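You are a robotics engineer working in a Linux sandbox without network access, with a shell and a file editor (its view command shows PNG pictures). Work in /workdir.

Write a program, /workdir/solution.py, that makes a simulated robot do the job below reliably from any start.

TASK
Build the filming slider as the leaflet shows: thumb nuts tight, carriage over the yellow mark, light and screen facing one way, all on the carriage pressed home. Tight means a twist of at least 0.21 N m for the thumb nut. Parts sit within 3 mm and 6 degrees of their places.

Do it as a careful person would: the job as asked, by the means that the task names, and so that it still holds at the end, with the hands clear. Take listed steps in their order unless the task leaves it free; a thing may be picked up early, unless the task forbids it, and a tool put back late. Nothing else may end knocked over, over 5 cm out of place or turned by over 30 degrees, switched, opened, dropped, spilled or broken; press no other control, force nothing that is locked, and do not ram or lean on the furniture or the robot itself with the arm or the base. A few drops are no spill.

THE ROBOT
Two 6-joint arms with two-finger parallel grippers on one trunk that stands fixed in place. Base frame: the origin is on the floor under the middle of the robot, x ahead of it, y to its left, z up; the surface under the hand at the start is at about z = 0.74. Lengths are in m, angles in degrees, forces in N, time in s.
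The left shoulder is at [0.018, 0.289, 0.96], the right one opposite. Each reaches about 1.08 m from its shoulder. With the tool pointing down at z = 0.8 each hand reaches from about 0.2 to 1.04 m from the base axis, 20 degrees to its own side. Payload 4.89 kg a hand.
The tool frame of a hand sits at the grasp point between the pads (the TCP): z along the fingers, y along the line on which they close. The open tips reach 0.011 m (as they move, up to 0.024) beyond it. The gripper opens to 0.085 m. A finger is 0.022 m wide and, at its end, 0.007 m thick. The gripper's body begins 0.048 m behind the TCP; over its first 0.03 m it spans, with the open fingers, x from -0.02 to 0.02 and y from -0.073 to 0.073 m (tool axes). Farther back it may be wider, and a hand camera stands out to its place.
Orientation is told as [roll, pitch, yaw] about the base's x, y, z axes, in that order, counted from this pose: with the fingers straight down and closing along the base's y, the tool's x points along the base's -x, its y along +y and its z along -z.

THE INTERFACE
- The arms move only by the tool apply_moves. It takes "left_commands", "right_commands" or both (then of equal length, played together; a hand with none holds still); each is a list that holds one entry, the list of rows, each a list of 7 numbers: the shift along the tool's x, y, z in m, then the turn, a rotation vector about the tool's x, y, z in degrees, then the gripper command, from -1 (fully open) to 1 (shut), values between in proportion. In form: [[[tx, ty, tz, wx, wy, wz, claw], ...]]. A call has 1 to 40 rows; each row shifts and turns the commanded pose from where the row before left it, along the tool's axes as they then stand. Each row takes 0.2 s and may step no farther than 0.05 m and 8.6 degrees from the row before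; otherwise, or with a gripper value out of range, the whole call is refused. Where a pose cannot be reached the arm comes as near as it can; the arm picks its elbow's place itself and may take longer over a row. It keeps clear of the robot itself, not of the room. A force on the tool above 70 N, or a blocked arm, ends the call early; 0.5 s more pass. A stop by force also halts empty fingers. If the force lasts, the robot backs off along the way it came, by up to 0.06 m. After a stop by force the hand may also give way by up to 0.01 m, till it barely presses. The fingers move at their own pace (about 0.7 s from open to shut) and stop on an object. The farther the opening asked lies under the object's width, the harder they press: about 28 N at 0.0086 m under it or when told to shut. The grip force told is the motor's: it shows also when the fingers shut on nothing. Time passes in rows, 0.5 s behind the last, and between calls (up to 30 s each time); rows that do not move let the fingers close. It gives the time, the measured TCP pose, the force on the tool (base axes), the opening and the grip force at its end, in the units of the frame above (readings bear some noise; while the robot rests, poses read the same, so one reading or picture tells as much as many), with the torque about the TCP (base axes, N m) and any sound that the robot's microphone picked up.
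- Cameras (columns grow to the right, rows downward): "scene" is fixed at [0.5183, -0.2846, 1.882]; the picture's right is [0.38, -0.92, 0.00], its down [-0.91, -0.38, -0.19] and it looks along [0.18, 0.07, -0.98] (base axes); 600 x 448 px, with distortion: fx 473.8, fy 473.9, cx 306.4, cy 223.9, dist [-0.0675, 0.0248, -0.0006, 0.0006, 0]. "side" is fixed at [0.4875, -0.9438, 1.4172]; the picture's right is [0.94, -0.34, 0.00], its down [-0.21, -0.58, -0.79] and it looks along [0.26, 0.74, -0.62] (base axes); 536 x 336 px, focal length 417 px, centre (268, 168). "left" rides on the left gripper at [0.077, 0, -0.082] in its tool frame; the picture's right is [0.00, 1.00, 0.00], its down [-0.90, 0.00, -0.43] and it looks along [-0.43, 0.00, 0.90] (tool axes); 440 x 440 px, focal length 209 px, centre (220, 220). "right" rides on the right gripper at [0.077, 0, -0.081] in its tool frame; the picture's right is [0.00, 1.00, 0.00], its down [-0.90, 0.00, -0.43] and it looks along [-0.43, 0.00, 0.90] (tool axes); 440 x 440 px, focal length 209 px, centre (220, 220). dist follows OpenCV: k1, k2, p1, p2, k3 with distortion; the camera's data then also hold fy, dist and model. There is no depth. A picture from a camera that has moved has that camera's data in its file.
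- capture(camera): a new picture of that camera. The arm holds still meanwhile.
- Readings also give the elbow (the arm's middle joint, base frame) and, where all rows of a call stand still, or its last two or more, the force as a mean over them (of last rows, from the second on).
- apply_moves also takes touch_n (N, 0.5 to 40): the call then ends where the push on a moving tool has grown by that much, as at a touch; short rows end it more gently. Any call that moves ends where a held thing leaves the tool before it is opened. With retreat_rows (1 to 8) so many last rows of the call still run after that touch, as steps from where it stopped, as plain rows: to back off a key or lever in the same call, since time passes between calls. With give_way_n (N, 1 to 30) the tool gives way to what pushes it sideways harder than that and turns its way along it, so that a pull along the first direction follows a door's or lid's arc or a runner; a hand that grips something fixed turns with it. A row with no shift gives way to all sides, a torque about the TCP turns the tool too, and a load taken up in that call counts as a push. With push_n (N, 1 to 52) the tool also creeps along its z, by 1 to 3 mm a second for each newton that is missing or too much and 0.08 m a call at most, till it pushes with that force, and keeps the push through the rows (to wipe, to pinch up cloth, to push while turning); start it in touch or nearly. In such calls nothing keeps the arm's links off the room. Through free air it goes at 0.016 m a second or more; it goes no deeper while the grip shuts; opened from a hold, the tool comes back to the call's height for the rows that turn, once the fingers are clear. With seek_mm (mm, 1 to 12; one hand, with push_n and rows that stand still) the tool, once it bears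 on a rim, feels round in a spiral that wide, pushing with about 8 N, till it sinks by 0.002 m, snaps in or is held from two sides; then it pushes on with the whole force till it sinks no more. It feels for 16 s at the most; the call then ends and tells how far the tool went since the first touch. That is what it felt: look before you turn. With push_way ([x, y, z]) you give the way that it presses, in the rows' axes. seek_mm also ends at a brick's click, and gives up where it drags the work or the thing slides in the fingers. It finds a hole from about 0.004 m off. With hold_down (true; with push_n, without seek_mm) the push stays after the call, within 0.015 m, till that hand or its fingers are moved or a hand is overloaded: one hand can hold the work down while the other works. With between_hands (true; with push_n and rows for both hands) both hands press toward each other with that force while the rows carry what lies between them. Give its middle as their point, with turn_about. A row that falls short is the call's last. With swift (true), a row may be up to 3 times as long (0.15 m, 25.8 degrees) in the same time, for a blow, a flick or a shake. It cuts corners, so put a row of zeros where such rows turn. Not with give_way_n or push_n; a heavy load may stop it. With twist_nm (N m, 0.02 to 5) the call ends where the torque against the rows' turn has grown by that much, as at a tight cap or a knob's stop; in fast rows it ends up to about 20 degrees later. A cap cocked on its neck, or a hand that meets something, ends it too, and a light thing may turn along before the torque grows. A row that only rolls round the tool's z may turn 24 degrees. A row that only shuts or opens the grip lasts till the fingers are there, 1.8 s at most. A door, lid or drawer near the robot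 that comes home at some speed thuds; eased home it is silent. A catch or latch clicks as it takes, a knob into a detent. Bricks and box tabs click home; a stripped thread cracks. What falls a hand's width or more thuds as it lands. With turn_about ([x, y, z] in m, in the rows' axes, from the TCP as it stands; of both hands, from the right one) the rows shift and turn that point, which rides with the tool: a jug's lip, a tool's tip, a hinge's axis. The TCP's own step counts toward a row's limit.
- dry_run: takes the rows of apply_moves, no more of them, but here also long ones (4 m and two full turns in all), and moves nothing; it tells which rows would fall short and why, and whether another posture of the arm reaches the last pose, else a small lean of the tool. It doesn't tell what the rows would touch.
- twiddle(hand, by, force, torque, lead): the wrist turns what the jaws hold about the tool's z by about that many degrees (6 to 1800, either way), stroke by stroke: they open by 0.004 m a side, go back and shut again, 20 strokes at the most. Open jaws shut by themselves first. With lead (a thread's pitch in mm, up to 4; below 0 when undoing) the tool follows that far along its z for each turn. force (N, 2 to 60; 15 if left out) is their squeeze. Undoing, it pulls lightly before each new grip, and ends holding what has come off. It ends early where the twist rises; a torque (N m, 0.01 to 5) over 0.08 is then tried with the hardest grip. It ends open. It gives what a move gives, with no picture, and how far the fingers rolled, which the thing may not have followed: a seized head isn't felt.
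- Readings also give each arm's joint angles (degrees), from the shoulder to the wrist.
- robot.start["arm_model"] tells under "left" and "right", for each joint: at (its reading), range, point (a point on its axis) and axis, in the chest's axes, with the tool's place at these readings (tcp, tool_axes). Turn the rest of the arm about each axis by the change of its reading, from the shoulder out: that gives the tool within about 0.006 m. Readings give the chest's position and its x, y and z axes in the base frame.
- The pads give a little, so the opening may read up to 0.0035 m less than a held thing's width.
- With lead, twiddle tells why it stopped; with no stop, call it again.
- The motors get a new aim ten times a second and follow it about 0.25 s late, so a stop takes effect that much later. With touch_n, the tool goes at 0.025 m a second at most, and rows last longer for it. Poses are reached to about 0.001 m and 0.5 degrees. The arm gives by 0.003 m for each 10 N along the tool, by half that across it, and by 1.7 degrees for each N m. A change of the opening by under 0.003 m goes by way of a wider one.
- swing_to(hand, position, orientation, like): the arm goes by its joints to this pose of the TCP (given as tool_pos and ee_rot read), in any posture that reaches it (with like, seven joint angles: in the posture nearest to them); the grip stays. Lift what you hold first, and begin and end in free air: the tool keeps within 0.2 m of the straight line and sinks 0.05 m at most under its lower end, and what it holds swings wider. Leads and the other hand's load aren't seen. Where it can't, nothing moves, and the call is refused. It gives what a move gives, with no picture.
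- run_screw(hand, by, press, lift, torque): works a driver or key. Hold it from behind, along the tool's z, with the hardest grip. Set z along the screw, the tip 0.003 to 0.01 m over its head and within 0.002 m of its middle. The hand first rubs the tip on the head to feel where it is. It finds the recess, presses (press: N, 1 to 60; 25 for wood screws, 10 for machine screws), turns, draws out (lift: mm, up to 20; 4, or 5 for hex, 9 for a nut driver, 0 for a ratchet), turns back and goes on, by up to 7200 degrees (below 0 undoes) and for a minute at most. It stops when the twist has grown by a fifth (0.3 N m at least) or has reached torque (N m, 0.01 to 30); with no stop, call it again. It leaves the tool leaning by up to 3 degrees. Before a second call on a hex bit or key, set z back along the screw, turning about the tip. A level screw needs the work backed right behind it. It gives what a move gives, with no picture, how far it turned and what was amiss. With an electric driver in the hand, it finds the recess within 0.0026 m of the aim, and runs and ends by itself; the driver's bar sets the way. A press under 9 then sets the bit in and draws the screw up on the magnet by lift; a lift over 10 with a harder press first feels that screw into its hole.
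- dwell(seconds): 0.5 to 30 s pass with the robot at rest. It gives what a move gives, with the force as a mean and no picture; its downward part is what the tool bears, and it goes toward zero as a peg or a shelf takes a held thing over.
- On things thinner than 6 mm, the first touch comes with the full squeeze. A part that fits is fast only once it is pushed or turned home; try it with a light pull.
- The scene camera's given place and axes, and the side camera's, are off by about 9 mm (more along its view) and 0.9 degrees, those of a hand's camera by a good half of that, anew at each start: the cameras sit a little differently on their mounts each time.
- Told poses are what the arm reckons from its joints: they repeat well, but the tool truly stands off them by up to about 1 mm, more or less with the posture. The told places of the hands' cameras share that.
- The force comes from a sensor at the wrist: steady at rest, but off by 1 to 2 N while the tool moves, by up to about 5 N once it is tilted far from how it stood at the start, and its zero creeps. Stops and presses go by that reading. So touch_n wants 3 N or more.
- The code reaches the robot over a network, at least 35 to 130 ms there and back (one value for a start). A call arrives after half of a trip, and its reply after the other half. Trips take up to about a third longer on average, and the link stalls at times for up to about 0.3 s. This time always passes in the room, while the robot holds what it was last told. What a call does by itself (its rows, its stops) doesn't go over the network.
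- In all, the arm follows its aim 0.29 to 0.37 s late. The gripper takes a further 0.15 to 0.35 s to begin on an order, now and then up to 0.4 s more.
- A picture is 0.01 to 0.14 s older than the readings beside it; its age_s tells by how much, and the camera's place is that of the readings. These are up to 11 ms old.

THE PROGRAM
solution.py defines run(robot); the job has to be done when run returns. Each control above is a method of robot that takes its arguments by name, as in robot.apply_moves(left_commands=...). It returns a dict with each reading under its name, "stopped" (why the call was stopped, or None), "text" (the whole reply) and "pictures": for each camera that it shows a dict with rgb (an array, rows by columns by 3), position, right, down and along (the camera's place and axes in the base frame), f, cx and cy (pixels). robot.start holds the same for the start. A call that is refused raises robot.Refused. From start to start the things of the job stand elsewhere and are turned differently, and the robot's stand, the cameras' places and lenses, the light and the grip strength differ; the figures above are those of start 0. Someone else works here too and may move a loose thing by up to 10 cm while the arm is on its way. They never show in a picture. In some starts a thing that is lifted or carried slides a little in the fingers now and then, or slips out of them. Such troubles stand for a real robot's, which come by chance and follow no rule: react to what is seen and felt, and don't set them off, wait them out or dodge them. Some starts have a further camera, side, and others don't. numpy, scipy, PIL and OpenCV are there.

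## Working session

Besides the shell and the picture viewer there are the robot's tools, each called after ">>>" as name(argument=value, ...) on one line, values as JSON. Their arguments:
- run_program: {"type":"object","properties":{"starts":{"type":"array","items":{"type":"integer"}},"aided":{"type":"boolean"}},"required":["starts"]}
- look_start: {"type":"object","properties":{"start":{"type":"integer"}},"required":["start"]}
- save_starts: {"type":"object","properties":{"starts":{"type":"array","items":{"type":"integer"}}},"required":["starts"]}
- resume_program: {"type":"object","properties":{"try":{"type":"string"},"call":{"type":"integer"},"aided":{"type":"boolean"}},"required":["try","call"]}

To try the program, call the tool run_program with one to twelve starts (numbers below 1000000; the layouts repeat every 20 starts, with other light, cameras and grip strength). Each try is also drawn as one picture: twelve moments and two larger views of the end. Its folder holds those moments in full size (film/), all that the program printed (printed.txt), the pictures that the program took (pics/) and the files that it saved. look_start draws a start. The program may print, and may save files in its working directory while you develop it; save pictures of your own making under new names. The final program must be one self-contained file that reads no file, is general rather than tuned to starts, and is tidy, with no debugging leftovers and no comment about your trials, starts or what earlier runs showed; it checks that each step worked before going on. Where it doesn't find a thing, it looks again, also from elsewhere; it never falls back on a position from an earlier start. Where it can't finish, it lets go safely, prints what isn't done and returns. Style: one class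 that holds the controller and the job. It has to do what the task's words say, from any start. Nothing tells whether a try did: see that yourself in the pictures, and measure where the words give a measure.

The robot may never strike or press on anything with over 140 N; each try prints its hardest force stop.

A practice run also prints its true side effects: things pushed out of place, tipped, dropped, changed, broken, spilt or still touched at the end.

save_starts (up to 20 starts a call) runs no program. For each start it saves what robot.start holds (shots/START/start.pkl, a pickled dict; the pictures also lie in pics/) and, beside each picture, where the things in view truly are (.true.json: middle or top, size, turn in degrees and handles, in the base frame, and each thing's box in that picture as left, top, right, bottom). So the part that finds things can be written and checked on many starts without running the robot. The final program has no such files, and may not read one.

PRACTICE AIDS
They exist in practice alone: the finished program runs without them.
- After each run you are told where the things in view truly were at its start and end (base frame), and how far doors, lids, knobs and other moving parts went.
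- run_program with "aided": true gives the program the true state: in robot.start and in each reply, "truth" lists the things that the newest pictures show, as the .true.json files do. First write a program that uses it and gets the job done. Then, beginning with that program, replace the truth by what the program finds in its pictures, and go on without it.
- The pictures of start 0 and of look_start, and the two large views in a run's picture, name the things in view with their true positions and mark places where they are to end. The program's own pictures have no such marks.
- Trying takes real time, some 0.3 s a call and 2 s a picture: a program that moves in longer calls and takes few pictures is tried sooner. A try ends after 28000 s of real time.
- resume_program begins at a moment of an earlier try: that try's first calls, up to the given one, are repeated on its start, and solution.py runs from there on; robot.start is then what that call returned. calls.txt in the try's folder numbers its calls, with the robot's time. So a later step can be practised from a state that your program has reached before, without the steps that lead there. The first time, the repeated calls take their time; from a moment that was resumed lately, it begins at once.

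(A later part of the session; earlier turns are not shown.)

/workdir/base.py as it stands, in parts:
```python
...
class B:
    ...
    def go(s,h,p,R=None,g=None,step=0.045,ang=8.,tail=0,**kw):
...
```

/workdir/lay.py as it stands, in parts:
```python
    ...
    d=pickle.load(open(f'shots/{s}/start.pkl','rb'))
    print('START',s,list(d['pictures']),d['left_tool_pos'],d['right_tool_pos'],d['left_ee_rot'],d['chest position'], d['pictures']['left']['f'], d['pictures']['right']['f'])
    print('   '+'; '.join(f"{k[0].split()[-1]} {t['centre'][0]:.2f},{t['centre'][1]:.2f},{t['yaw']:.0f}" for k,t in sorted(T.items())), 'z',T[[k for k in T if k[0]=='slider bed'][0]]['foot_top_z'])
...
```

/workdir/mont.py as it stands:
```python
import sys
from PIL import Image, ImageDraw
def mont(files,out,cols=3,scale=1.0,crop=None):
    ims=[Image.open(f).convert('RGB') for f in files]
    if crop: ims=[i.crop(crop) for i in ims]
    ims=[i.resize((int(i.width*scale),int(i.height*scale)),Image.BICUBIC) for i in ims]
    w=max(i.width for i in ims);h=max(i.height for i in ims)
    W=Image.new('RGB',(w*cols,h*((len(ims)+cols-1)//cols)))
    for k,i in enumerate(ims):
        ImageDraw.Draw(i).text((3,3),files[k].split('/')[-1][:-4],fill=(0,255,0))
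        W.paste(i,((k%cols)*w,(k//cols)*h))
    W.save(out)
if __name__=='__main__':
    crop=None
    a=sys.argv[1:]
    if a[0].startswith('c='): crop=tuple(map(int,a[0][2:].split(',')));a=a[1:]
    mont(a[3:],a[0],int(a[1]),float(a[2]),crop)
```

View /workdir/v/a.png

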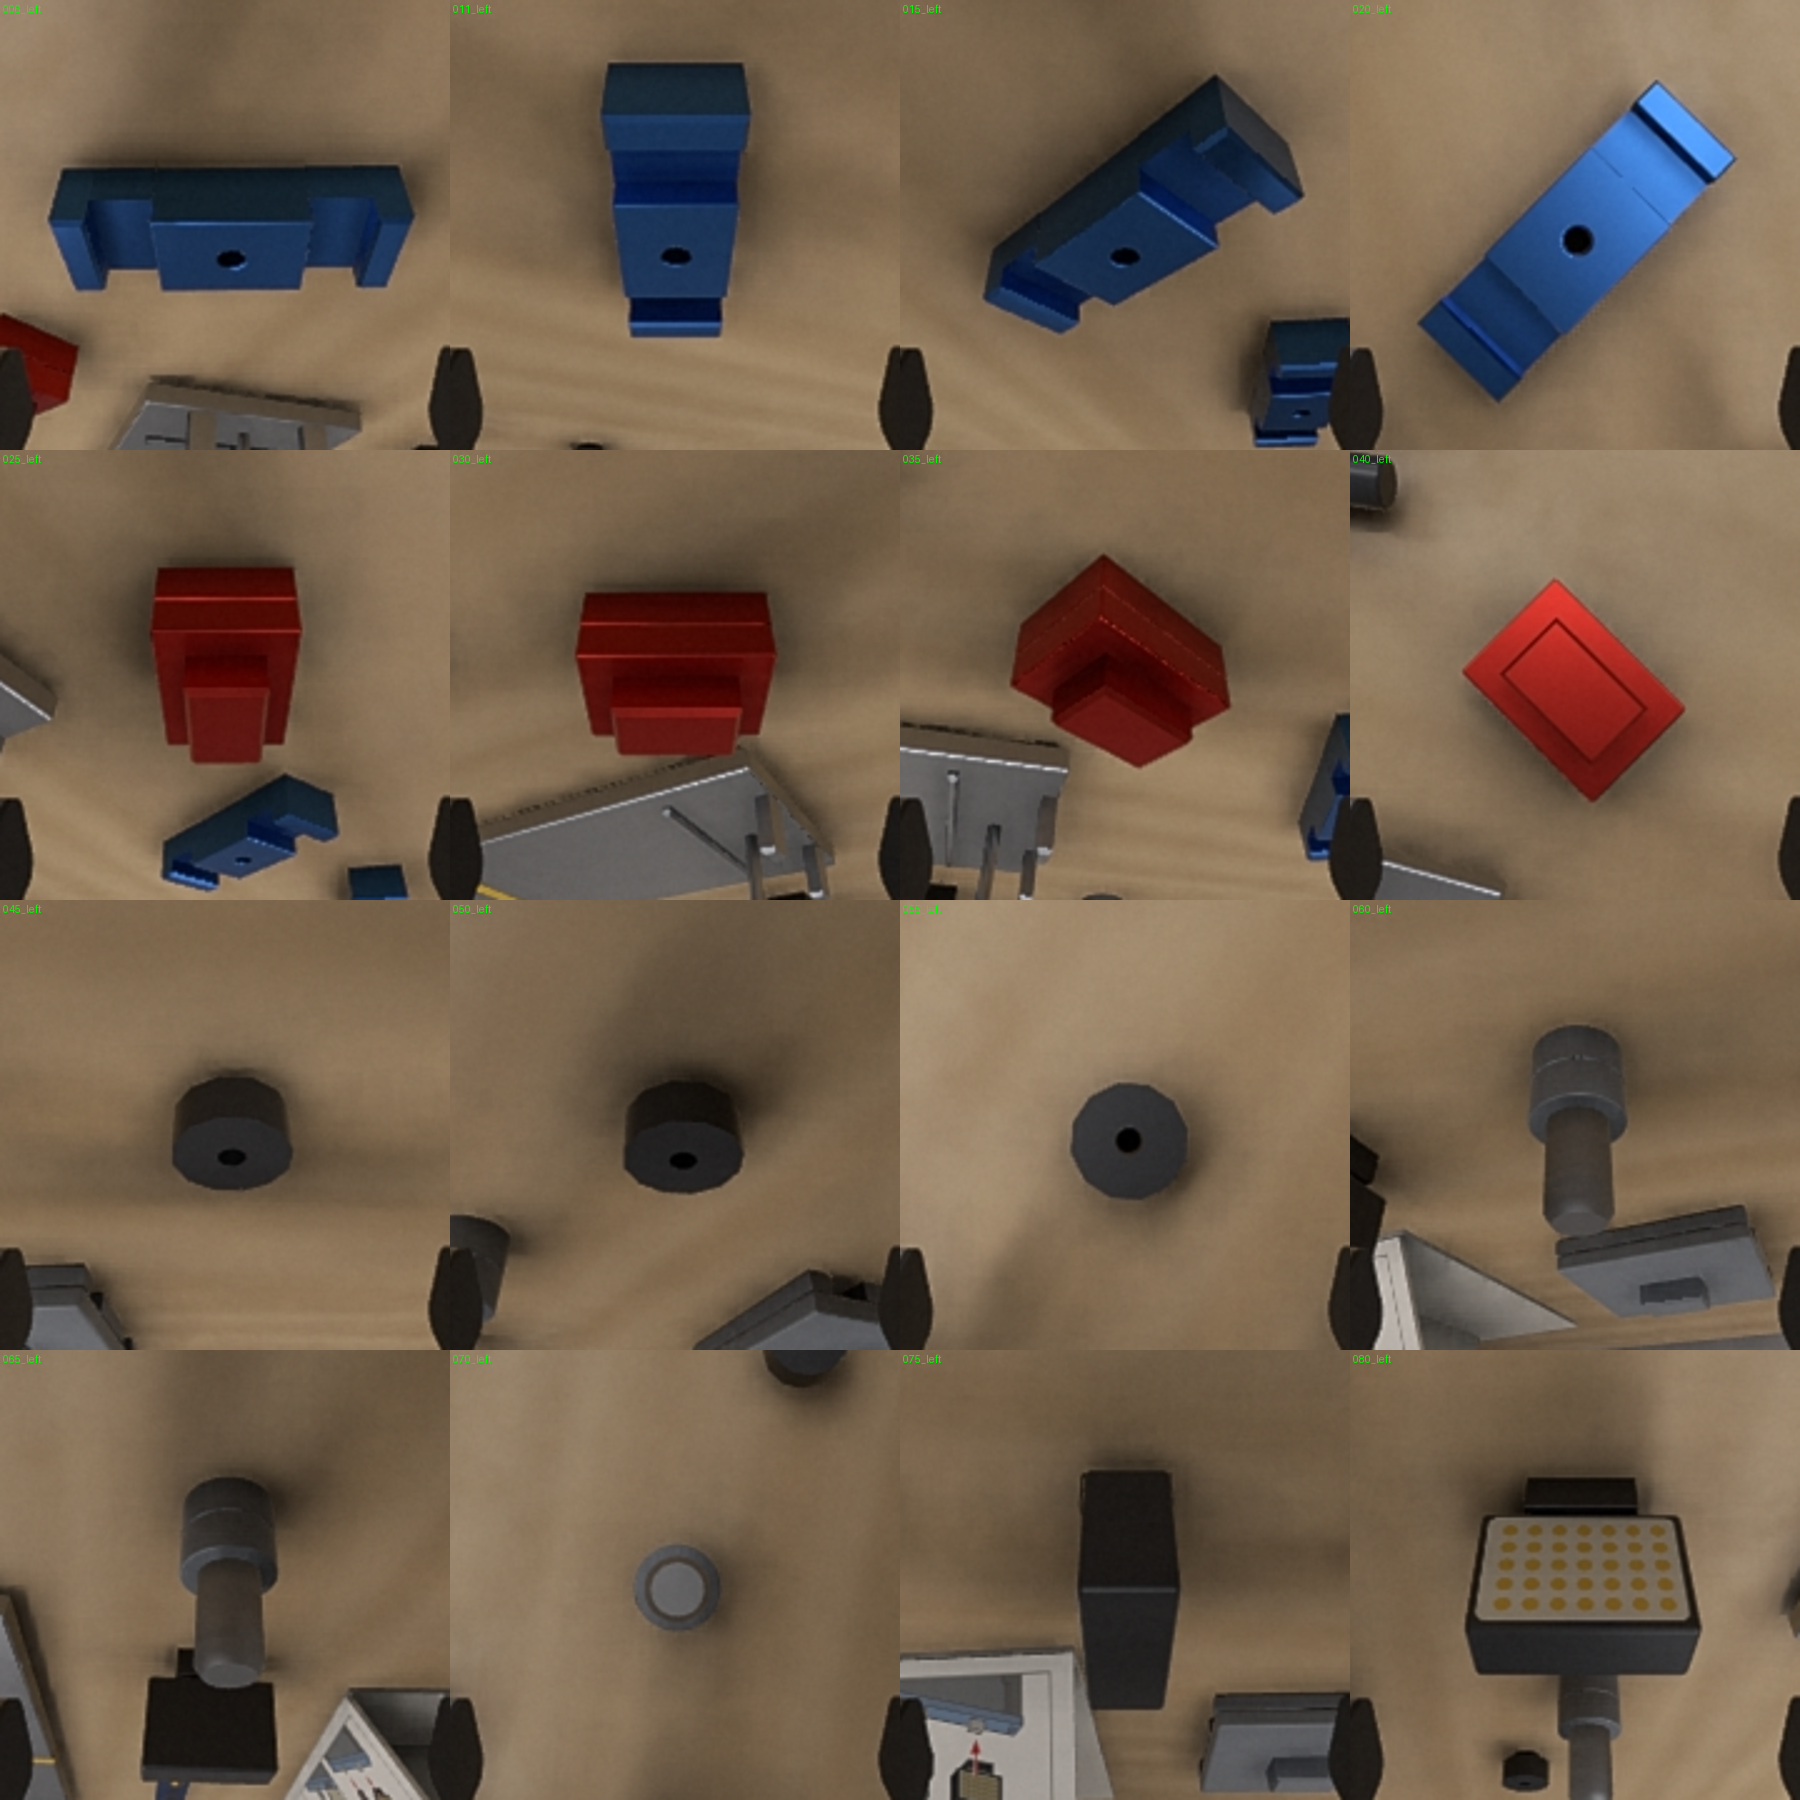

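View /workdir/v/b.png

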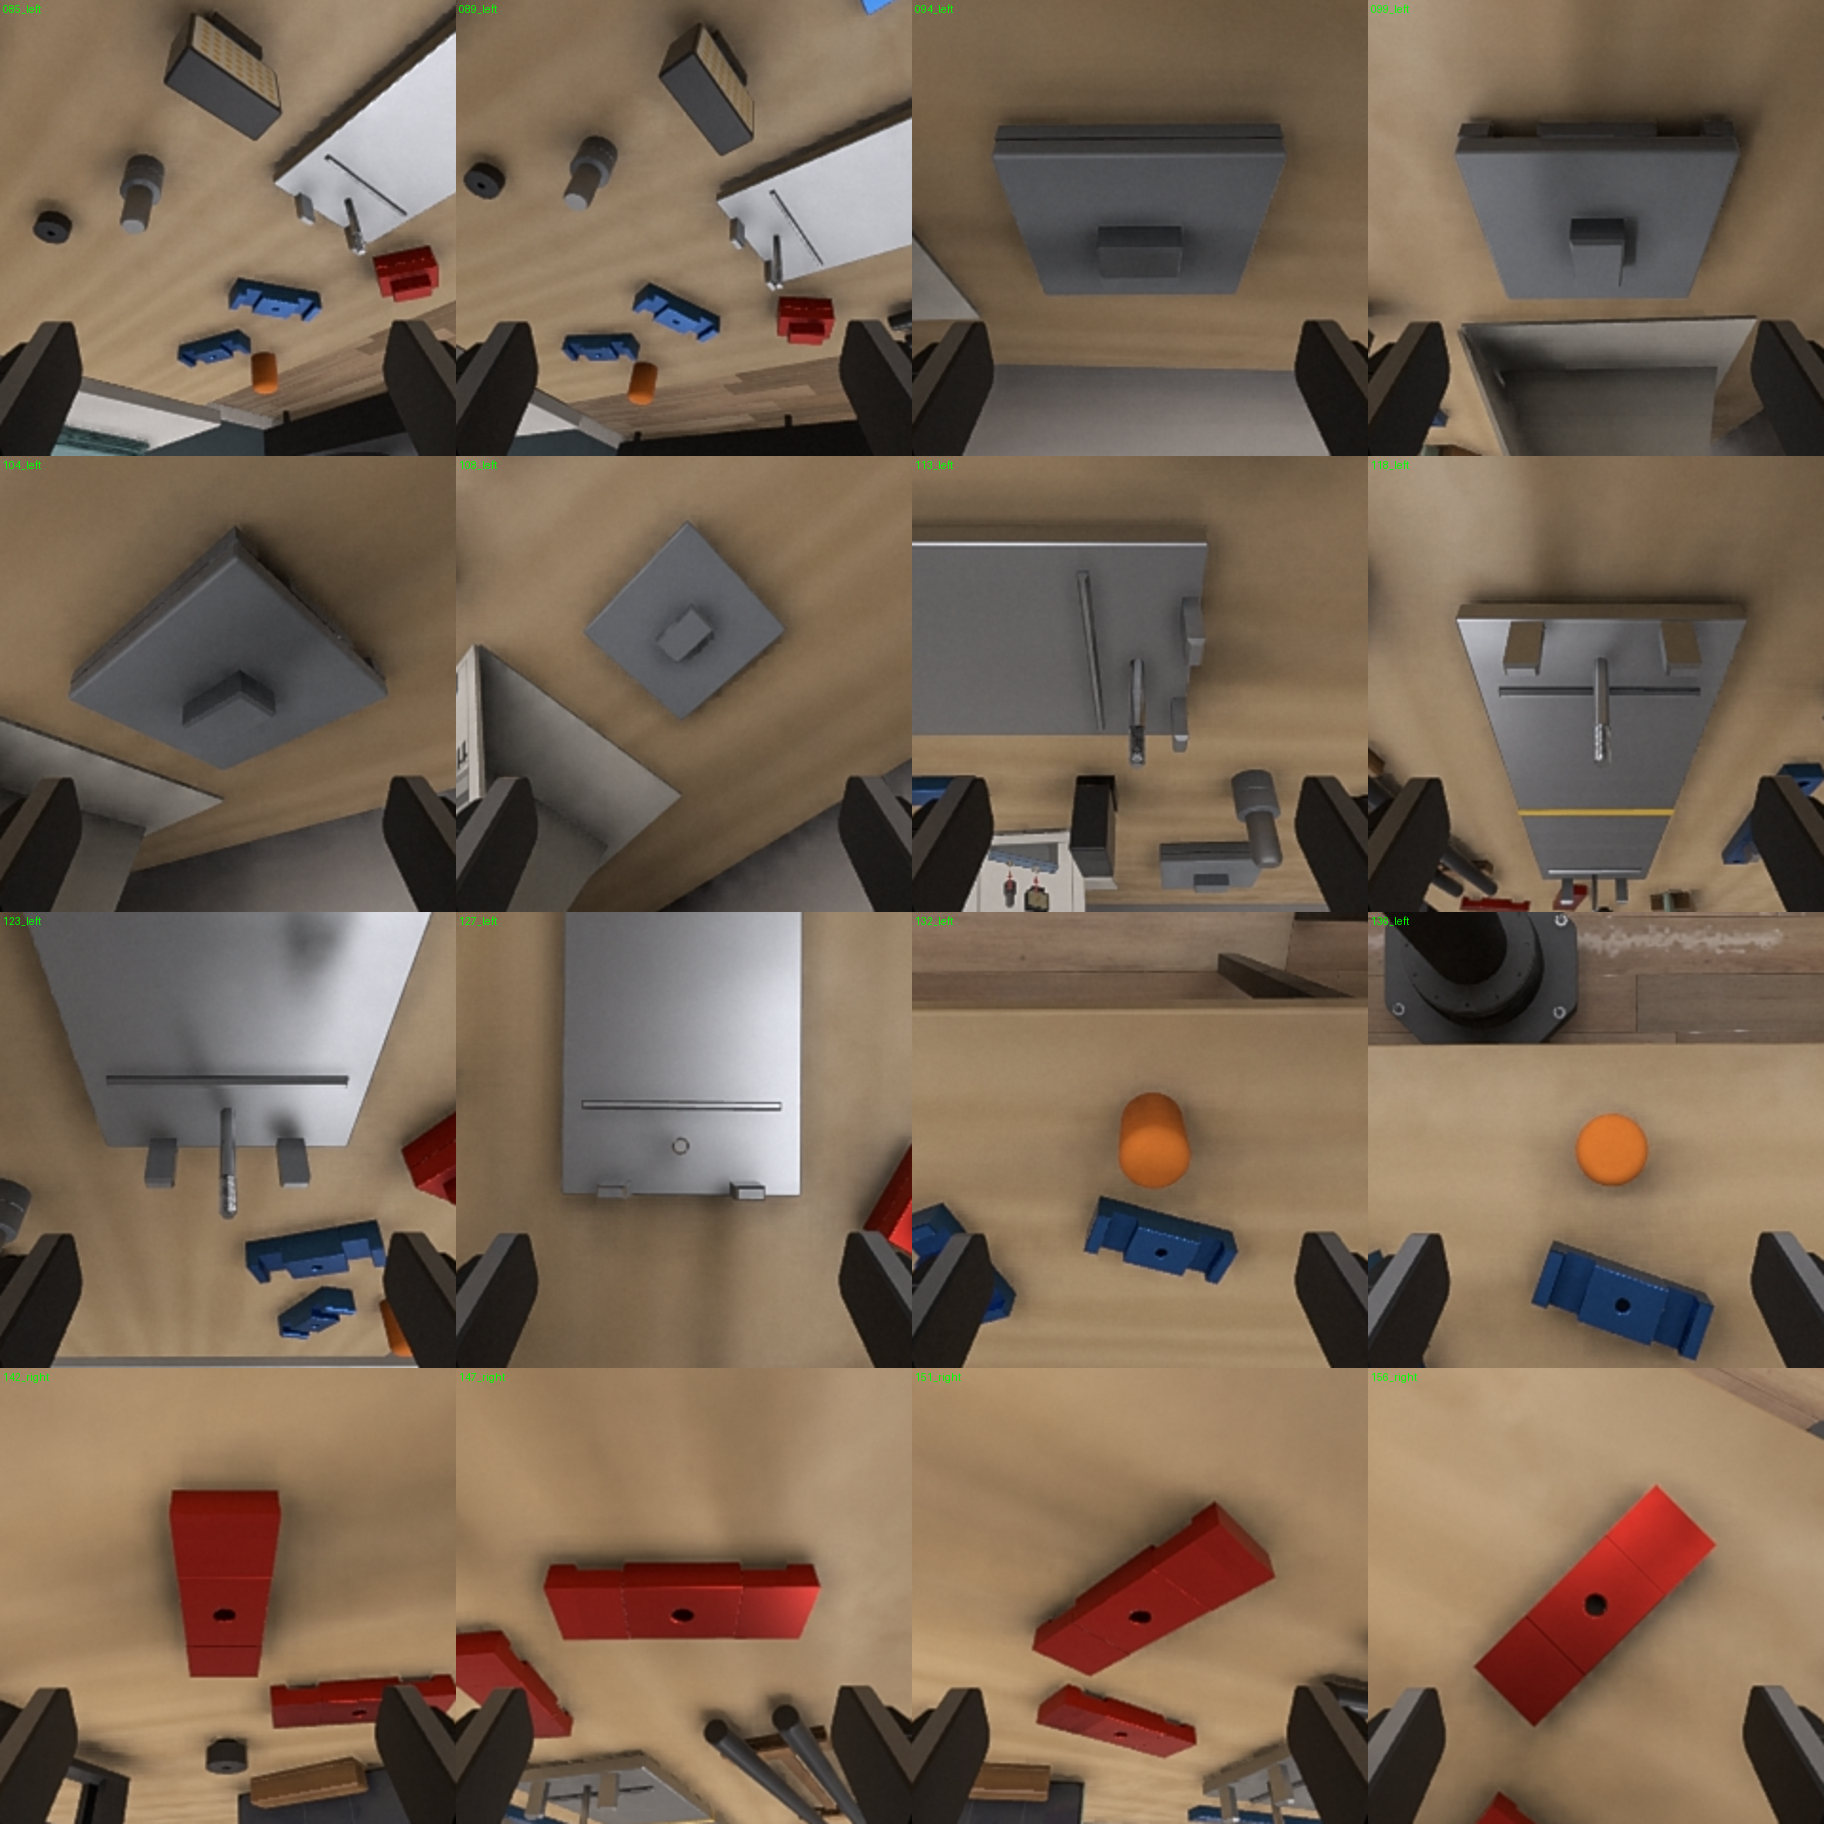

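```bash
cd /workdir; R=($(ls runs/004_start2/pics/*_right.png| tail -n +2)); python3 mont.py c=70,70,370,370 v/a.png 4 1.55 ${R[@]:4:15}
```

```text
(no output)
```

View /workdir/v/a.png

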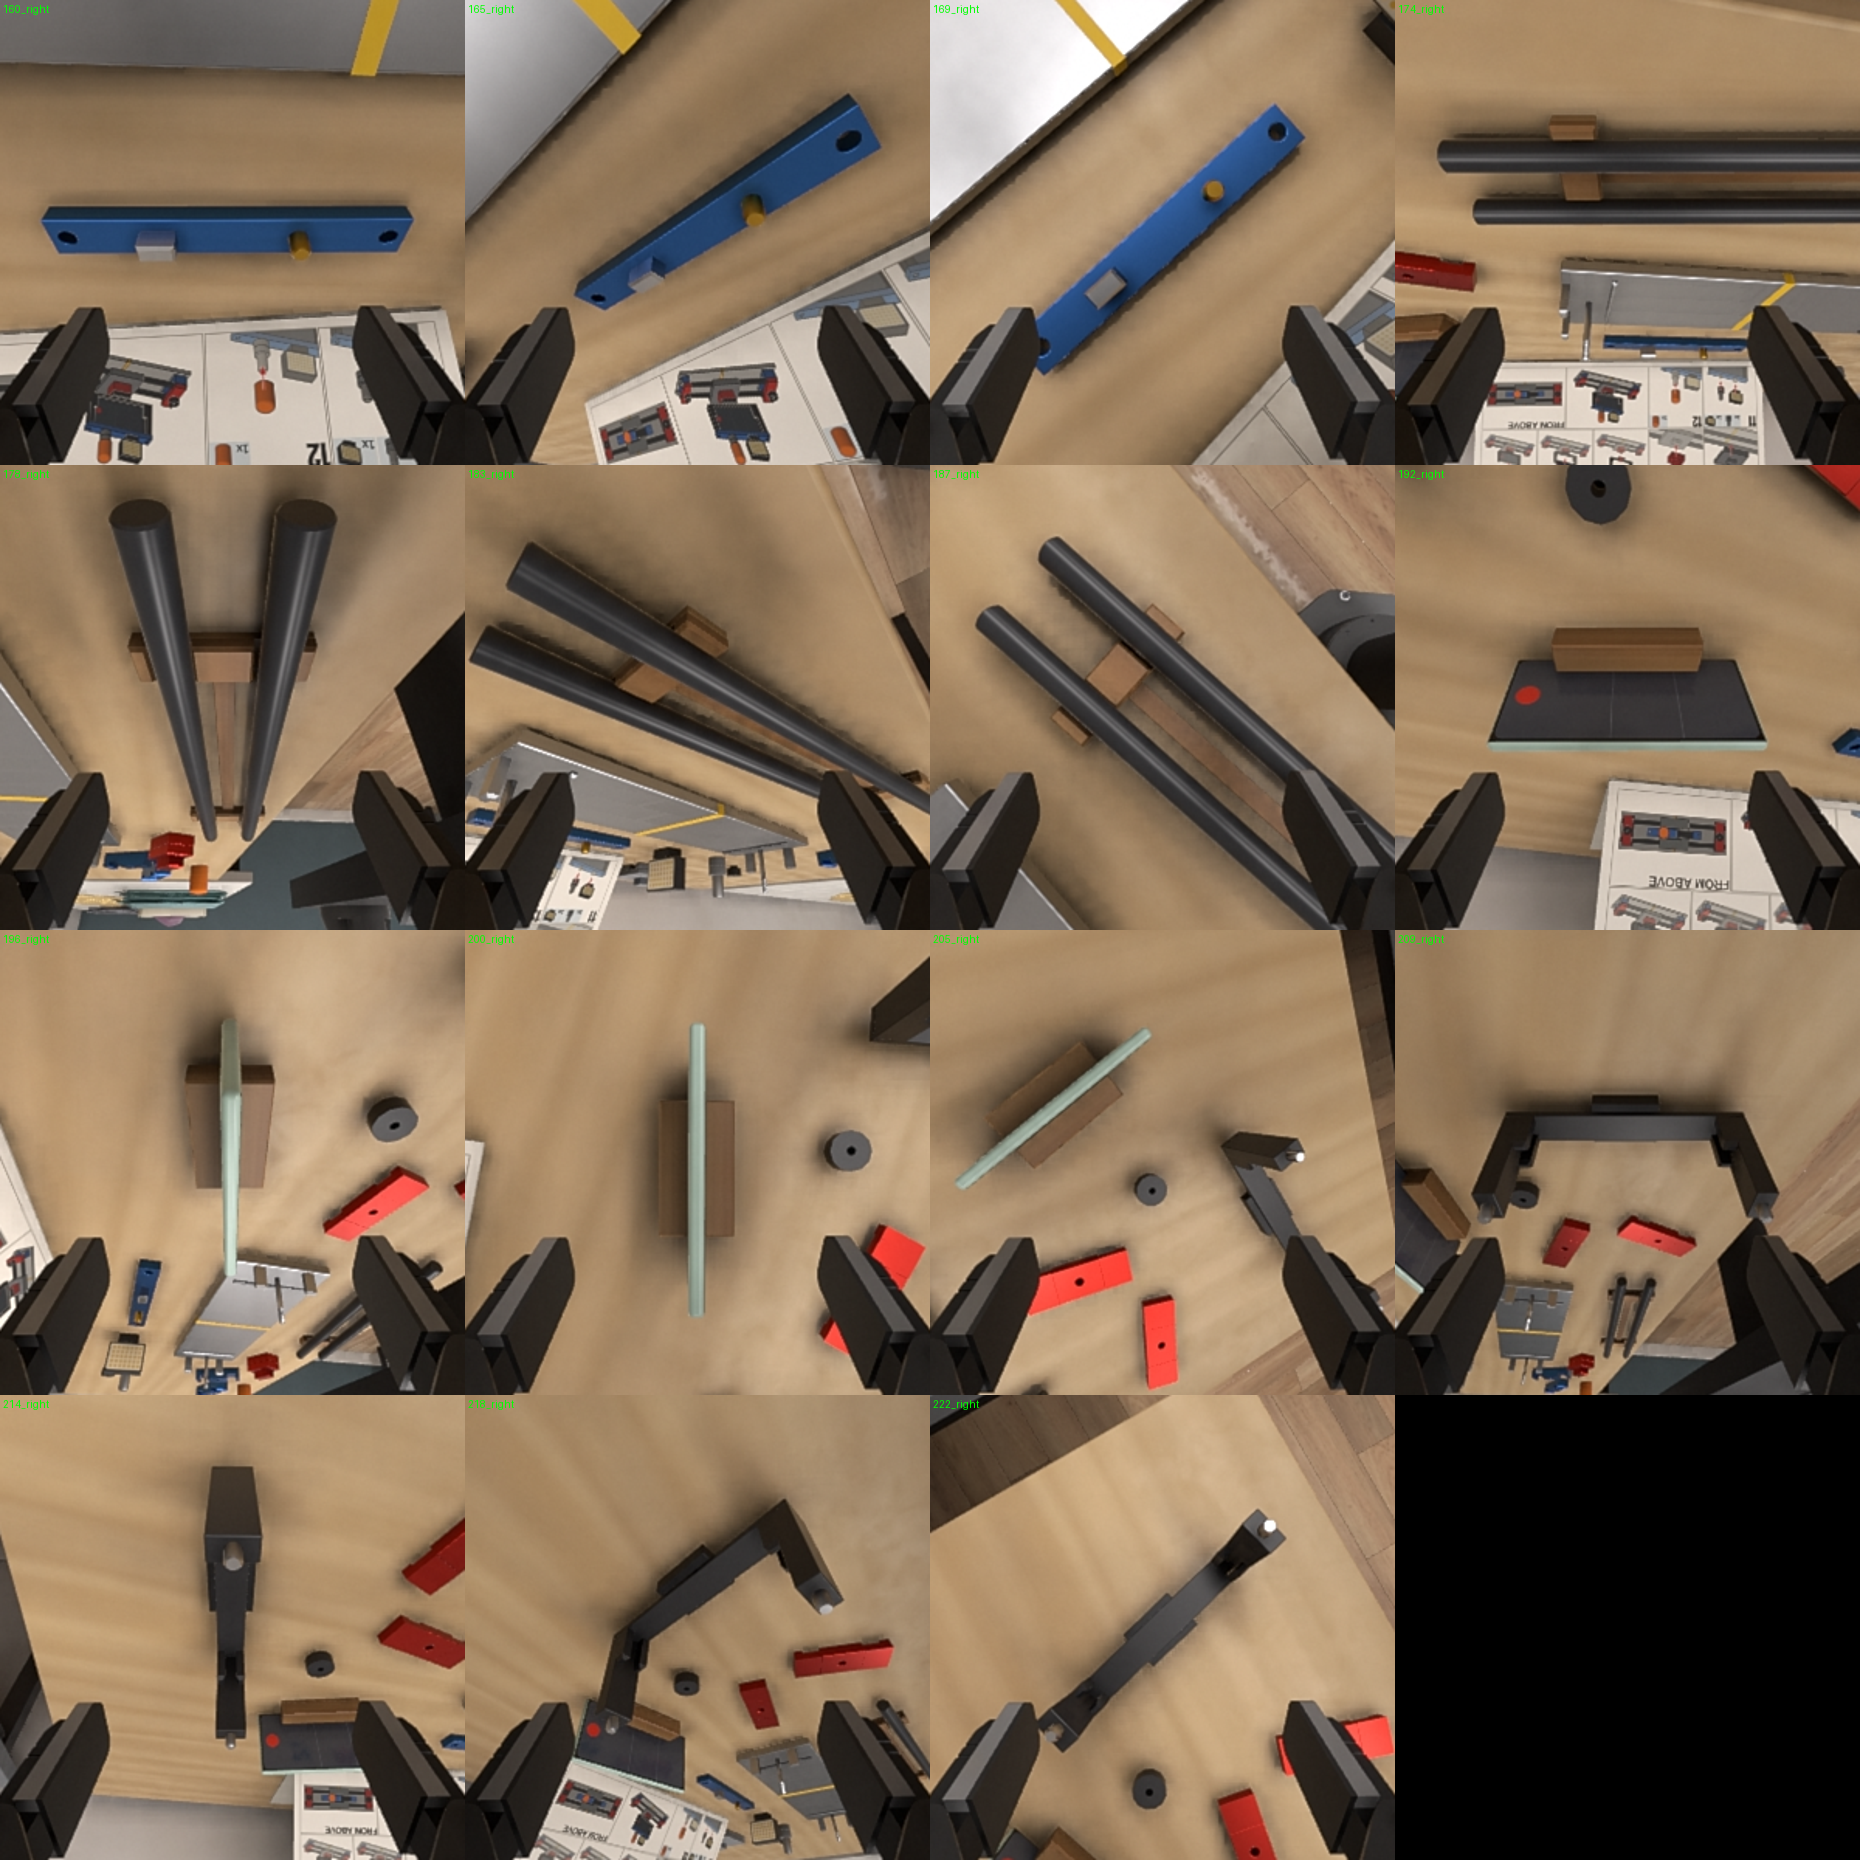

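```bash
mkdir -p /workdir/src; cd /workdir; cat > src/a_geom.py <<'E'
"""Builds the filming slider with two arms.

Every part is described by a few boxes and cylinders.  These shapes are fitted to the edges in the
hand cameras' pictures: to calibrate the cameras, to find the parts on the table, to see how a part
sits in the fingers and to see where it has to go.  Parts are set down by touch, pressed or screwed
home, and looked at again before the next step.  Lengths are in metres unless a shape gives them in
millimetres; poses are 4 x 4 matrices in the base frame.
"""
from types import SimpleNamespace as Record

import cv2
import numpy as np
from numpy.linalg import inv, norm
from scipy.spatial.transform import Rotation

MM = 0.001
DEG = np.pi / 180
HANDS = ("left", "right")


# ------------------------------------------------------------------------------------ poses

def pose(x=0.0, y=0.0, z=0.0, yaw=0.0):
    """An upright pose, turned by yaw degrees about z."""
    return twist([x, y, z, 0, 0, yaw * DEG])


def twist(step):
    """The pose of a shift and a rotation vector."""
    T = np.eye(4)
    T[:3, :3] = cv2.Rodrigues(np.array(step[3:], float))[0]
    T[:3, 3] = step[:3]
    return T


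def untwist(T):
    return np.r_[T[:3, 3], Rotation.from_matrix(T[:3, :3]).as_rotvec()]


def carry(T, points):
    return np.asarray(points) @ T[:3, :3].T + T[:3, 3]


def shifted(T, x=0.0, y=0.0, z=0.0):
    """T moved along the base axes."""
    T = T.copy()
    T[:3, 3] += (x, y, z)
    return T


def yaw_of(T):
    return np.arctan2(T[1, 0], T[0, 0]) / DEG


def tilt_of(T):
    return np.arccos(np.clip(T[2, 2], -1, 1)) / DEG


def wrap(angle, period=360.0):
    return (angle + period / 2) % period - period / 2


# ----------------------------------------------------------------------------------- shapes

def box(length, width, low, high, x=0.0, y=0.0):
    """A box, given in millimetres, as its lowest and highest corner."""
    return MM * np.array([[x - length / 2, y - width / 2, low], [x + length / 2, y + width / 2, high]])


def rod(diameter, low, high, x=0.0, y=0.0, axis=2):
    """A cylinder along an axis, given in millimetres; x and y place it on the two following axes."""
    order = [(axis + 1) % 3, (axis + 2) % 3, axis]
    return Record(r=diameter * MM / 2, low=low * MM, high=high * MM, at=MM * np.array([x, y]), order=order)


def rim(cylinder, height, count):
    """Points round a cylinder and the tangents there."""
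    angle = (np.arange(count) + 0.5) * 2 * np.pi / count
    ring = np.c_[np.cos(angle), np.sin(angle)]
    points, tangents = np.zeros((2, count, 3))
    points[:, cylinder.order] = np.c_[cylinder.at + cylinder.r * ring, np.full(count, height)]
    tangents[:, cylinder.order[:2]] = np.c_[-ring[:, 1], ring[:, 0]]
    return points, tangents


def stroke(start, end):
    """Points along a straight edge and the tangents there."""
    length = norm(end - start)
    count = int(np.clip(length / 0.00153, 2, 12 + length / 0.0053))
    points = start + np.outer((np.arange(count) + 0.5) / count, end - start)
    return points, np.tile((end - start) / length, (count, 1))


def inside(shape, points, margin=0.0):
    """Which points lie in the shape, grown by the margin."""
    found = np.zeros(len(points), bool)
    for low, high in shape.boxes:
        found |= ((points > low - margin) & (points < high + margin)).all(1)
    for c in shape.rods:
        q = points[:, c.order]
        found |= ((norm(q[:, :2] - c.at, axis=1) < c.r + margin)
                  & (q[:, 2] > c.low - margin) & (q[:, 2] < c.high + margin))
    return found


def make_shape(boxes=(), rods=(), holes=(), lines=()):
    """A union of boxes and cylinders with its edges; holes and lines are drawn on its surface."""
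    shape = Record(boxes=list(boxes), rods=list(rods), hulls=[])
    edges = []
    probe = 0.00021
    for corners in boxes:
        shape.hulls.append(np.array([[x, y, z] for x in corners[:, 0] for y in corners[:, 1] for z in corners[:, 2]]))
        for axis in range(3):
            u, v = np.eye(3)[[(axis + 1) % 3, (axis + 2) % 3]]
            for i in (0, 1):
                for j in (0, 1):
                    start, end = (corners[i] * u + corners[j] * v + corners[k] * np.eye(3)[axis] for k in (0, 1))
                    points, tangents = stroke(start, end)
                    solid = sum(inside(shape, points + probe * (a * u + b * v)).astype(int)
                                for a in (-1, 1) for b in (-1, 1))
                    edges.append((points[solid % 2 == 1], tangents[solid % 2 == 1]))
    for c in rods:
        shape.hulls.append(np.vstack([rim(c, height, 16)[0] for height in (c.low, c.high)]))
        edges += [rim(c, height, int(12 + c.r / 0.00053)) for height in (c.low, c.high)]
    edges += [rim(c, c.high, 20) for c in holes]
    edges += [stroke(MM * np.array(start, float), MM * np.array(end, float)) for start, end in lines]
    shape.points, shape.tangents = (np.vstack(column) for column in zip(*edges))
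    corners = np.vstack(shape.hulls)
    shape.low, shape.high = corners.min(0), corners.max(0)
    shape.middle = (shape.low + shape.high) / 2
    shape.radius = norm(shape.high - shape.middle)
    return shape


def hides(shape, points, eye, margin=-0.00015):
    """Which points the shape, grown by the margin, hides from the eye."""
    ray = eye - points
    ray[np.abs(ray) < 1e-9] = 1e-9
    hidden = np.zeros(len(points), bool)
    for low, high in shape.boxes:
        a, b = (low - margin - points) / ray, (high + margin - points) / ray
        hidden |= np.maximum(np.minimum(a, b).max(1), 0) < np.minimum(np.maximum(a, b).min(1), 1)
    for c in shape.rods:
        q, d = points[:, c.order], ray[:, c.order]
        offset = q[:, :2] - c.at
        square = (d[:, :2] ** 2).sum(1)
        nearest = -(offset * d[:, :2]).sum(1) / square
        half = np.sqrt(np.maximum(nearest ** 2 - ((offset ** 2).sum(1) - (c.r + margin) ** 2) / square, 0))
        a, b = (c.low - margin - q[:, 2]) / d[:, 2], (c.high + margin - q[:, 2]) / d[:, 2]
        enter = np.maximum(np.maximum(nearest - half, np.minimum(a, b)), 0)
        hidden |= enter < np.minimum(np.minimum(nearest + half, np.maximum(a, b)), 1)
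    return hidden


def edges_from(shape, eye):
    """The shape's edges, with the flanks of its cylinders as the eye sees them."""
    edges = [(shape.points, shape.tangents)]
    for c in shape.rods:
        offset = eye[c.order[:2]] - c.at
        if norm(offset) > 1.2 * c.r:
            for side in (-1, 1):
                angle = np.arctan2(offset[1], offset[0]) + side * np.arccos(c.r / norm(offset))
                ends = np.zeros((2, 3))
                ends[:, c.order[:2]] = c.at + c.r * np.array([np.cos(angle), np.sin(angle)])
                ends[:, c.order[2]] = c.low, c.high
                edges.append(stroke(*ends))
    return (np.vstack(column) for column in zip(*edges))
E
cat > dev.py <<'E'
import json,glob,sys
exec(open('/workdir/src/a_geom.py').read())
from PIL import Image
def load(f):
    j=json.load(open(f[:-4]+'.json'))
    C=np.eye(4); M=np.array([j['right'],j['down'],j['along']]).T
    U,_,V=np.linalg.svd(M); C[:3,:3]=U@V; C[:3,3]=j['position']
    rgb=np.array(Image.open(f).convert('RGB'))
    a=rgb.astype(np.float32); a=np.sqrt(a+6)*16
    y=a.mean(2)
    ch=np.dstack([y,1.2*(a[...,0]-a[...,2]),1.2*(a[...,1]-(a[...,0]+a[...,2])/2)])
    return Record(name=f.split('/')[-1][:-4],hand='left' if 'left' in f else 'right',told=C,rgb=rgb,ch=ch,f=j['f'],c=np.array([j['cx'],j['cy']])-0.5)
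def proj(v,C,P):
    q=carry(inv(C),P); return v.c+v.f*q[:,:2]/q[:,2:],q
def seek(v,uv,n,reach):
    s=np.arange(-reach-1,reach+1.01,0.5)
    t=np.c_[-n[:,1],n[:,0]]
    prof=0
    for k in (-1,0,1):
        g=(uv+k*t)[:,None]+s[None,:,None]*n[:,None]
        prof=prof+cv2.remap(v.ch,g[...,0].astype(np.float32),g[...,1].astype(np.float32),cv2.INTER_CUBIC,borderMode=cv2.BORDER_REPLICATE)/3
    m=norm(prof[:,2:]-prof[:,:-2],axis=2); s=s[1:-1]
    pk=(m[:,1:-1]>=m[:,2:])&(m[:,1:-1]>m[:,:-2])
    sc=np.where(pk,np.minimum(m[:,1:-1],25)*np.exp(-0.5*(s[1:-1]/(0.6*reach))**2),0)
    i=sc.argmax(1)+1; r=np.arange(len(uv))
    a,b,c=m[r,i-1],m[r,i],m[r,i+1]
    d=s[i]+0.5*np.clip(0.5*(a-c)/np.minimum(a-2*b+c,-1e-6),-1,1)
    return d,np.where(sc.max(1)>0,b,0)
def fingermask(uv):
    u=np.abs(uv[:,0]-220);v=uv[:,1]
    return (uv.min(1)<3)|(uv.max(1)>436)|(v>365)|((u>72)&(v>262+np.maximum(u-110,0)*0.7))
def vis(shape,T,v,C,others=()):
    eye=carry(inv(T),C[:3,3]); P,Tn=edges_from(shape,eye)
    ok=~hides(shape,P,eye)
    W=carry(T,P)
    for s2,T2 in others:
        ok&=~hides(s2,carry(inv(T2),W),carry(inv(T2),C[:3,3]))
    uv,q=proj(v,C,W); uv2,_=proj(v,C,carry(T,P+1e-4*Tn))
    t=uv2-uv; L=norm(t,axis=1); t/=L[:,None]+1e-12
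    ok&=(q[:,2]>0.02)&~fingermask(uv)&(L*q[:,2]/v.f>0.25e-4)
    return ok,uv,np.c_[-t[:,1],t[:,0]]
def overlay(v,C,items,zoom=4,half=None,centre=None):
    pts=[]
    for i,(s,T) in enumerate(items):
        ok,uv,n=vis(s,T,v,C,[o for j,o in enumerate(items) if j!=i]); pts.append(uv[ok])
    p=np.vstack(pts)
    if centre is None: centre=(pts[0].min(0)+pts[0].max(0))/2 if len(pts[0]) else np.array([220,220])
    if half is None: half=(pts[0].max(0)-pts[0].min(0)).max()/2+8 if len(pts[0]) else 100
    N=600; z=N/(2*half)
    M=np.array([[z,0,N/2-z*centre[0]],[0,z,N/2-z*centre[1]]])
    im=cv2.warpAffine((255*(v.rgb/255.)**0.65).astype(np.uint8),M,(N,N),flags=cv2.INTER_CUBIC)
    for q in p@M[:,:2].T+M[:,2]: cv2.circle(im,(int(q[0]*16),int(q[1]*16)),18,(0,255,0),-1,cv2.LINE_AA,4)
    cv2.putText(im,v.name,(3,14),0,0.5,(255,255,0))
    return im
def sheet(ims,out,cols=3):
    while len(ims)%cols: ims.append(np.zeros_like(ims[0]))
    Image.fromarray(np.vstack([np.hstack(ims[i:i+cols]) for i in range(0,len(ims),cols)])).save(out)
E
cat > meas.py <<'E'
from dev import *
import pickle,os
D={}
def mk(name,d):
    g=lambda k,v: d.setdefault(name+'.'+k,v)
    if name=='saddle':
        w,l,h,f,a,b=g('w',30),g('l',90),20,g('f',12),g('a',20),g('b',39)
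        return make_shape([box(w,l,0,f),box(w,2*a,f,g('hm',20))]+[box(w,l/2-b,f,g('he',20),y=s*(l/2+b)/2) for s in(-1,1)],holes=[rod(g('hole',7.5),0,g('hm',20))])
    if name=='clamp':
        w,l,h,f,a,b=g('w',30),g('l',90),g('h',12),g('f',3),g('a',20),g('b',38)
        return make_shape([box(w,l,f,h),box(w,2*a,0,f)]+[box(w,l/2-b,0,f,y=s*(l/2+b)/2) for s in(-1,1)],holes=[rod(g('hole',7.5),0,h)])
    if name=='riser':
        return make_shape([box(g('l',50),g('w',36),0,g('h',24)),box(g('tl',30),g('tw',19),g('h',24),g('t',36))])
    if name=='nut':
        return make_shape(rods=[rod(g('d',27.5),0,g('h',17))],holes=[rod(g('hole',6.5),0,g('h',17))])
    if name=='mic':
        return make_shape(rods=[rod(g('d',28),0,g('h',24)),rod(g('d2',18),g('h',24),g('t',55))])
    if name=='cap':
        return make_shape(rods=[rod(g('d',36),0,g('h',42))])
    if name=='light':
        return make_shape([box(g('fl',34),g('fw',26),0,g('fh',12)),box(g('l',56),g('w',24),g('fh',12),g('h',53))])
    if name=='carriage':
        l,w,f,h=g('l',96),g('w',92),g('f',8),g('h',18)
        return make_shape([box(l,w,f,h),box(g('tl',30),g('tw',19),h,g('t',30)),box(l,2*g('a',20),0,f)]+[box(l,w/2-g('b',38),0,f,y=s*(w/2+g('b',38))/2) for s in(-1,1)])
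    if name=='bed':
        h=g('h',10);yl=g('yl',4);w=g('w',110)
        return make_shape([box(g('l',356),w,g('foot',2),h)]+[box(g('rw',3),g('rl',90),h,g('rh',13),x=s*g('rx',133)) for s in(-1,1)]+[box(g('pl',6),g('pw',14),h,g('ph',34),x=s*g('px',173),y=t*g('py',30)) for s in(-1,1) for t in(-1,1)],
          [rod(g('sd',6),h,g('sh',61),x=s*g('sx',150)) for s in(-1,1)],lines=[((s*yl,-w/2,h),(s*yl,w/2,h)) for s in(-1,1)])
    if name=='bar':
        h=g('h',10)
        return make_shape([box(g('l',180),g('w',24),0,h),box(g('pl',18),g('pw',12),h,g('ph',22),x=g('px',-36))],[rod(g('d',10),h,g('dh',23),x=g('dx',36))],[rod(g('hole',10),0,h,x=s*g('hx',81)) for s in(-1,1)])
    if name=='rail':
        return make_shape(rods=[rod(g('d',15),-g('l',338)/2,g('l',338)/2,0,g('z',11.5),0)])
    if name=='phone':
        return make_shape([box(g('l',147),g('w',8),g('z',4),g('h',75))])
    if name=='stand':
        return make_shape([box(g('l',80),g('w',44),0,g('h',18))])
    if name=='cradle':
        l,w,f,h,i,t=g('l',176),g('w',24),g('f',12),g('h',20),g('i',75),g('t',91)
        return make_shape([box(g('fl',50),g('fw',36),0,f),box(l,w,f,h)]+[box(l/2-i,w,h,t,x=s*(l/2+i)/2) for s in(-1,1)],[rod(g('d',9),t,g('ph',102),x=s*g('px',81)) for s in(-1,1)])
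P='runs/004_start2/pics/'
L=sorted(glob.glob(P+'*_left.png'))[1:];R=sorted(glob.glob(P+'*_right.png'))[1:]
V={f:load(f) for f in L+R}
objs={'saddle':('saddle',(.523,.149,-69),L[0:4]),'riser':('riser',(.468,.035,61),L[4:8]),'nut':('nut',(.742,.18,0),L[8:11]),'mic':('mic',(.712,.088,0),L[11:14]+L[16:18]),
'light':('light',(.722,-.017,3),L[14:18]+L[12:13]),'carriage':('carriage',(.879,.083,-86),L[18:22]),'bed':('bed',(.586,-.146,-89),L[22:26]+L[16:18]),'cap':('cap',(.42,.27,0),L[26:28]+L[1:3]),
'clamp':('clamp',(.457,-.477,72),R[0:4]),'bar':('bar',(.722,-.187,92),R[4:7]),'rail':('rail',(.409,-.206,-82),R[7:11]),'rail2':('rail',(.449,-.201,-82),R[7:11]),
'phone':('phone',(.701,-.481,-72),R[11:15]),'stand':('stand',(.701,-.481,-72),R[11:15]),'cradle':('cradle',(.533,-.631,-166),R[14:19]),'bedR':('bed',(.586,-.146,-89),R[4:11])}
X={}
if os.path.exists('meas.pkl'): X=pickle.load(open('meas.pkl','rb'))
for k,(n,p,_) in objs.items():
    for a,b in zip('xyw',(p[0]*1e3,p[1]*1e3,p[2])): X.setdefault(k+':'+a,b)
    X.setdefault(k+':z',740.)
    mk(n,X)
for h in HANDS:
    for i in range(6): X.setdefault(f'{h}:{i}',0.)
def cam(v,X): return v.told@twist([X[f'{v.hand}:{i}']*(MM if i<3 else DEG) for i in range(6)])
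def T(k,X): return pose(X[k+':x']*MM,X[k+':y']*MM,X[k+':z']*MM,X[k+':w'])
def others(k,X): return [(mk(objs[j][0],X),T(j,X)) for j in {'phone':['stand'],'stand':['phone']}.get(k,[])]
def solve(keys,free,reaches,sig={}):
    X0=dict(X)
    for reach in reaches:
        H=np.zeros((len(free),)*2);g=np.zeros(len(free));rr={}
        for k in keys:
            n=objs[k][0]; sh=mk(n,X); oth=others(k,X)
            pert={}
            for j,p in enumerate(free):
                if p.startswith((n+'.',k+':','left:','right:')):
                    Y=dict(X);Y[p]+=1e-3; pert[j]=(Y,mk(n,Y) if '.' in p else sh)
            for f in objs[k][2]:
                v=V[f];C=cam(v,X);ok,uv,nr=vis(sh,T(k,X),v,C,oth)
                if ok.sum()<3: continue
                d,m=seek(v,uv[ok],nr[ok],reach)
                w=np.clip((m-3)/12,0,1)/(1+(d/(0.25*reach))**2)**2
                J=np.zeros((ok.sum(),len(free)))
                for j,(Y,s2) in pert.items():
                    T2=T(k,Y);C2=cam(v,Y);Pp,_=edges_from(s2,carry(inv(T2),C2[:3,3]))
                    if len(Pp)!=len(ok): continue
                    J[:,j]=((proj(v,C2,carry(T2,Pp[ok]))[0]-uv[ok])*nr[ok]).sum(1)/1e-3
                H+=J.T@(J*w[:,None]);g+=J.T@(w*d); rr.setdefault(k,[]).extend(np.abs(d[m>8]))
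        lam=np.array([1/sig.get(p,3.)**2 for p in free])
        dx=np.linalg.solve(H+np.diag(lam),g-0.1*lam*np.array([X[p]-X0[p] for p in free]))
        for p,e in zip(free,dx): X[p]+=e
    print({k:round(float(np.median(r)),2) for k,r in rr.items()})
def show(keys,out,cols=3,idx=None):
    ims=[]
    for k in keys:
        for i,f in enumerate(objs[k][2]):
            if idx is None or i in idx: ims.append(overlay(V[f],cam(V[f],X),[(mk(objs[k][0],X),T(k,X))]+others(k,X)))
    sheet(ims,out,cols)
def rep(pre): print(' '.join(f'{k}={v:.2f}' for k,v in X.items() if k.startswith(pre)))
def save(): pickle.dump(X,open('meas.pkl','wb'))
pp=lambda ks:[k+':'+a for k in ks for a in 'xyw']
dd=lambda n:[k for k in X if k.startswith(n+'.')]
E
rm -f meas.pkl; time python3 - <<'E'
from meas import *
ks=['saddle','riser','nut','carriage']
solve(ks,[f'left:{i}' for i in range(3)],[14,14,12,10,8,8])
solve(ks,[f'left:{i}' for i in range(6)]+pp(ks),[8,6,6,4,4,3,3,2,2])
rep('left')
ks=['clamp','bar','rail','rail2']
solve(ks,[f'right:{i}' for i in range(3)],[14,14,12,10,8,8])
solve(ks,[f'right:{i}' for i in range(6)]+pp(ks),[8,6,6,4,4,3,3,2,2])
rep('right')
show(['saddle','riser','carriage','clamp','bar','bed'],'v/a.png',3,[0])
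save()
E
```

```text
{'saddle': 0.7, 'riser': 0.58, 'nut': 0.77, 'carriage': 0.81}
{'saddle': 0.44, 'riser': 0.39, 'nut': 0.4, 'carriage': 0.38}
left:0=-2.77 left:1=-1.54 left:2=2.85 left:3=0.33 left:4=0.71 left:5=-0.58
{'clamp': 0.56, 'bar': 0.86, 'rail': 0.67, 'rail2': 0.59}
{'clamp': 0.36, 'bar': 0.36, 'rail': 0.42, 'rail2': 0.42}
right:0=-0.39 right:1=-2.50 right:2=4.12 right:3=0.12 right:4=0.62 right:5=0.15
real	0m2.975s
user	0m2.811s
sys	0m0.254s
```

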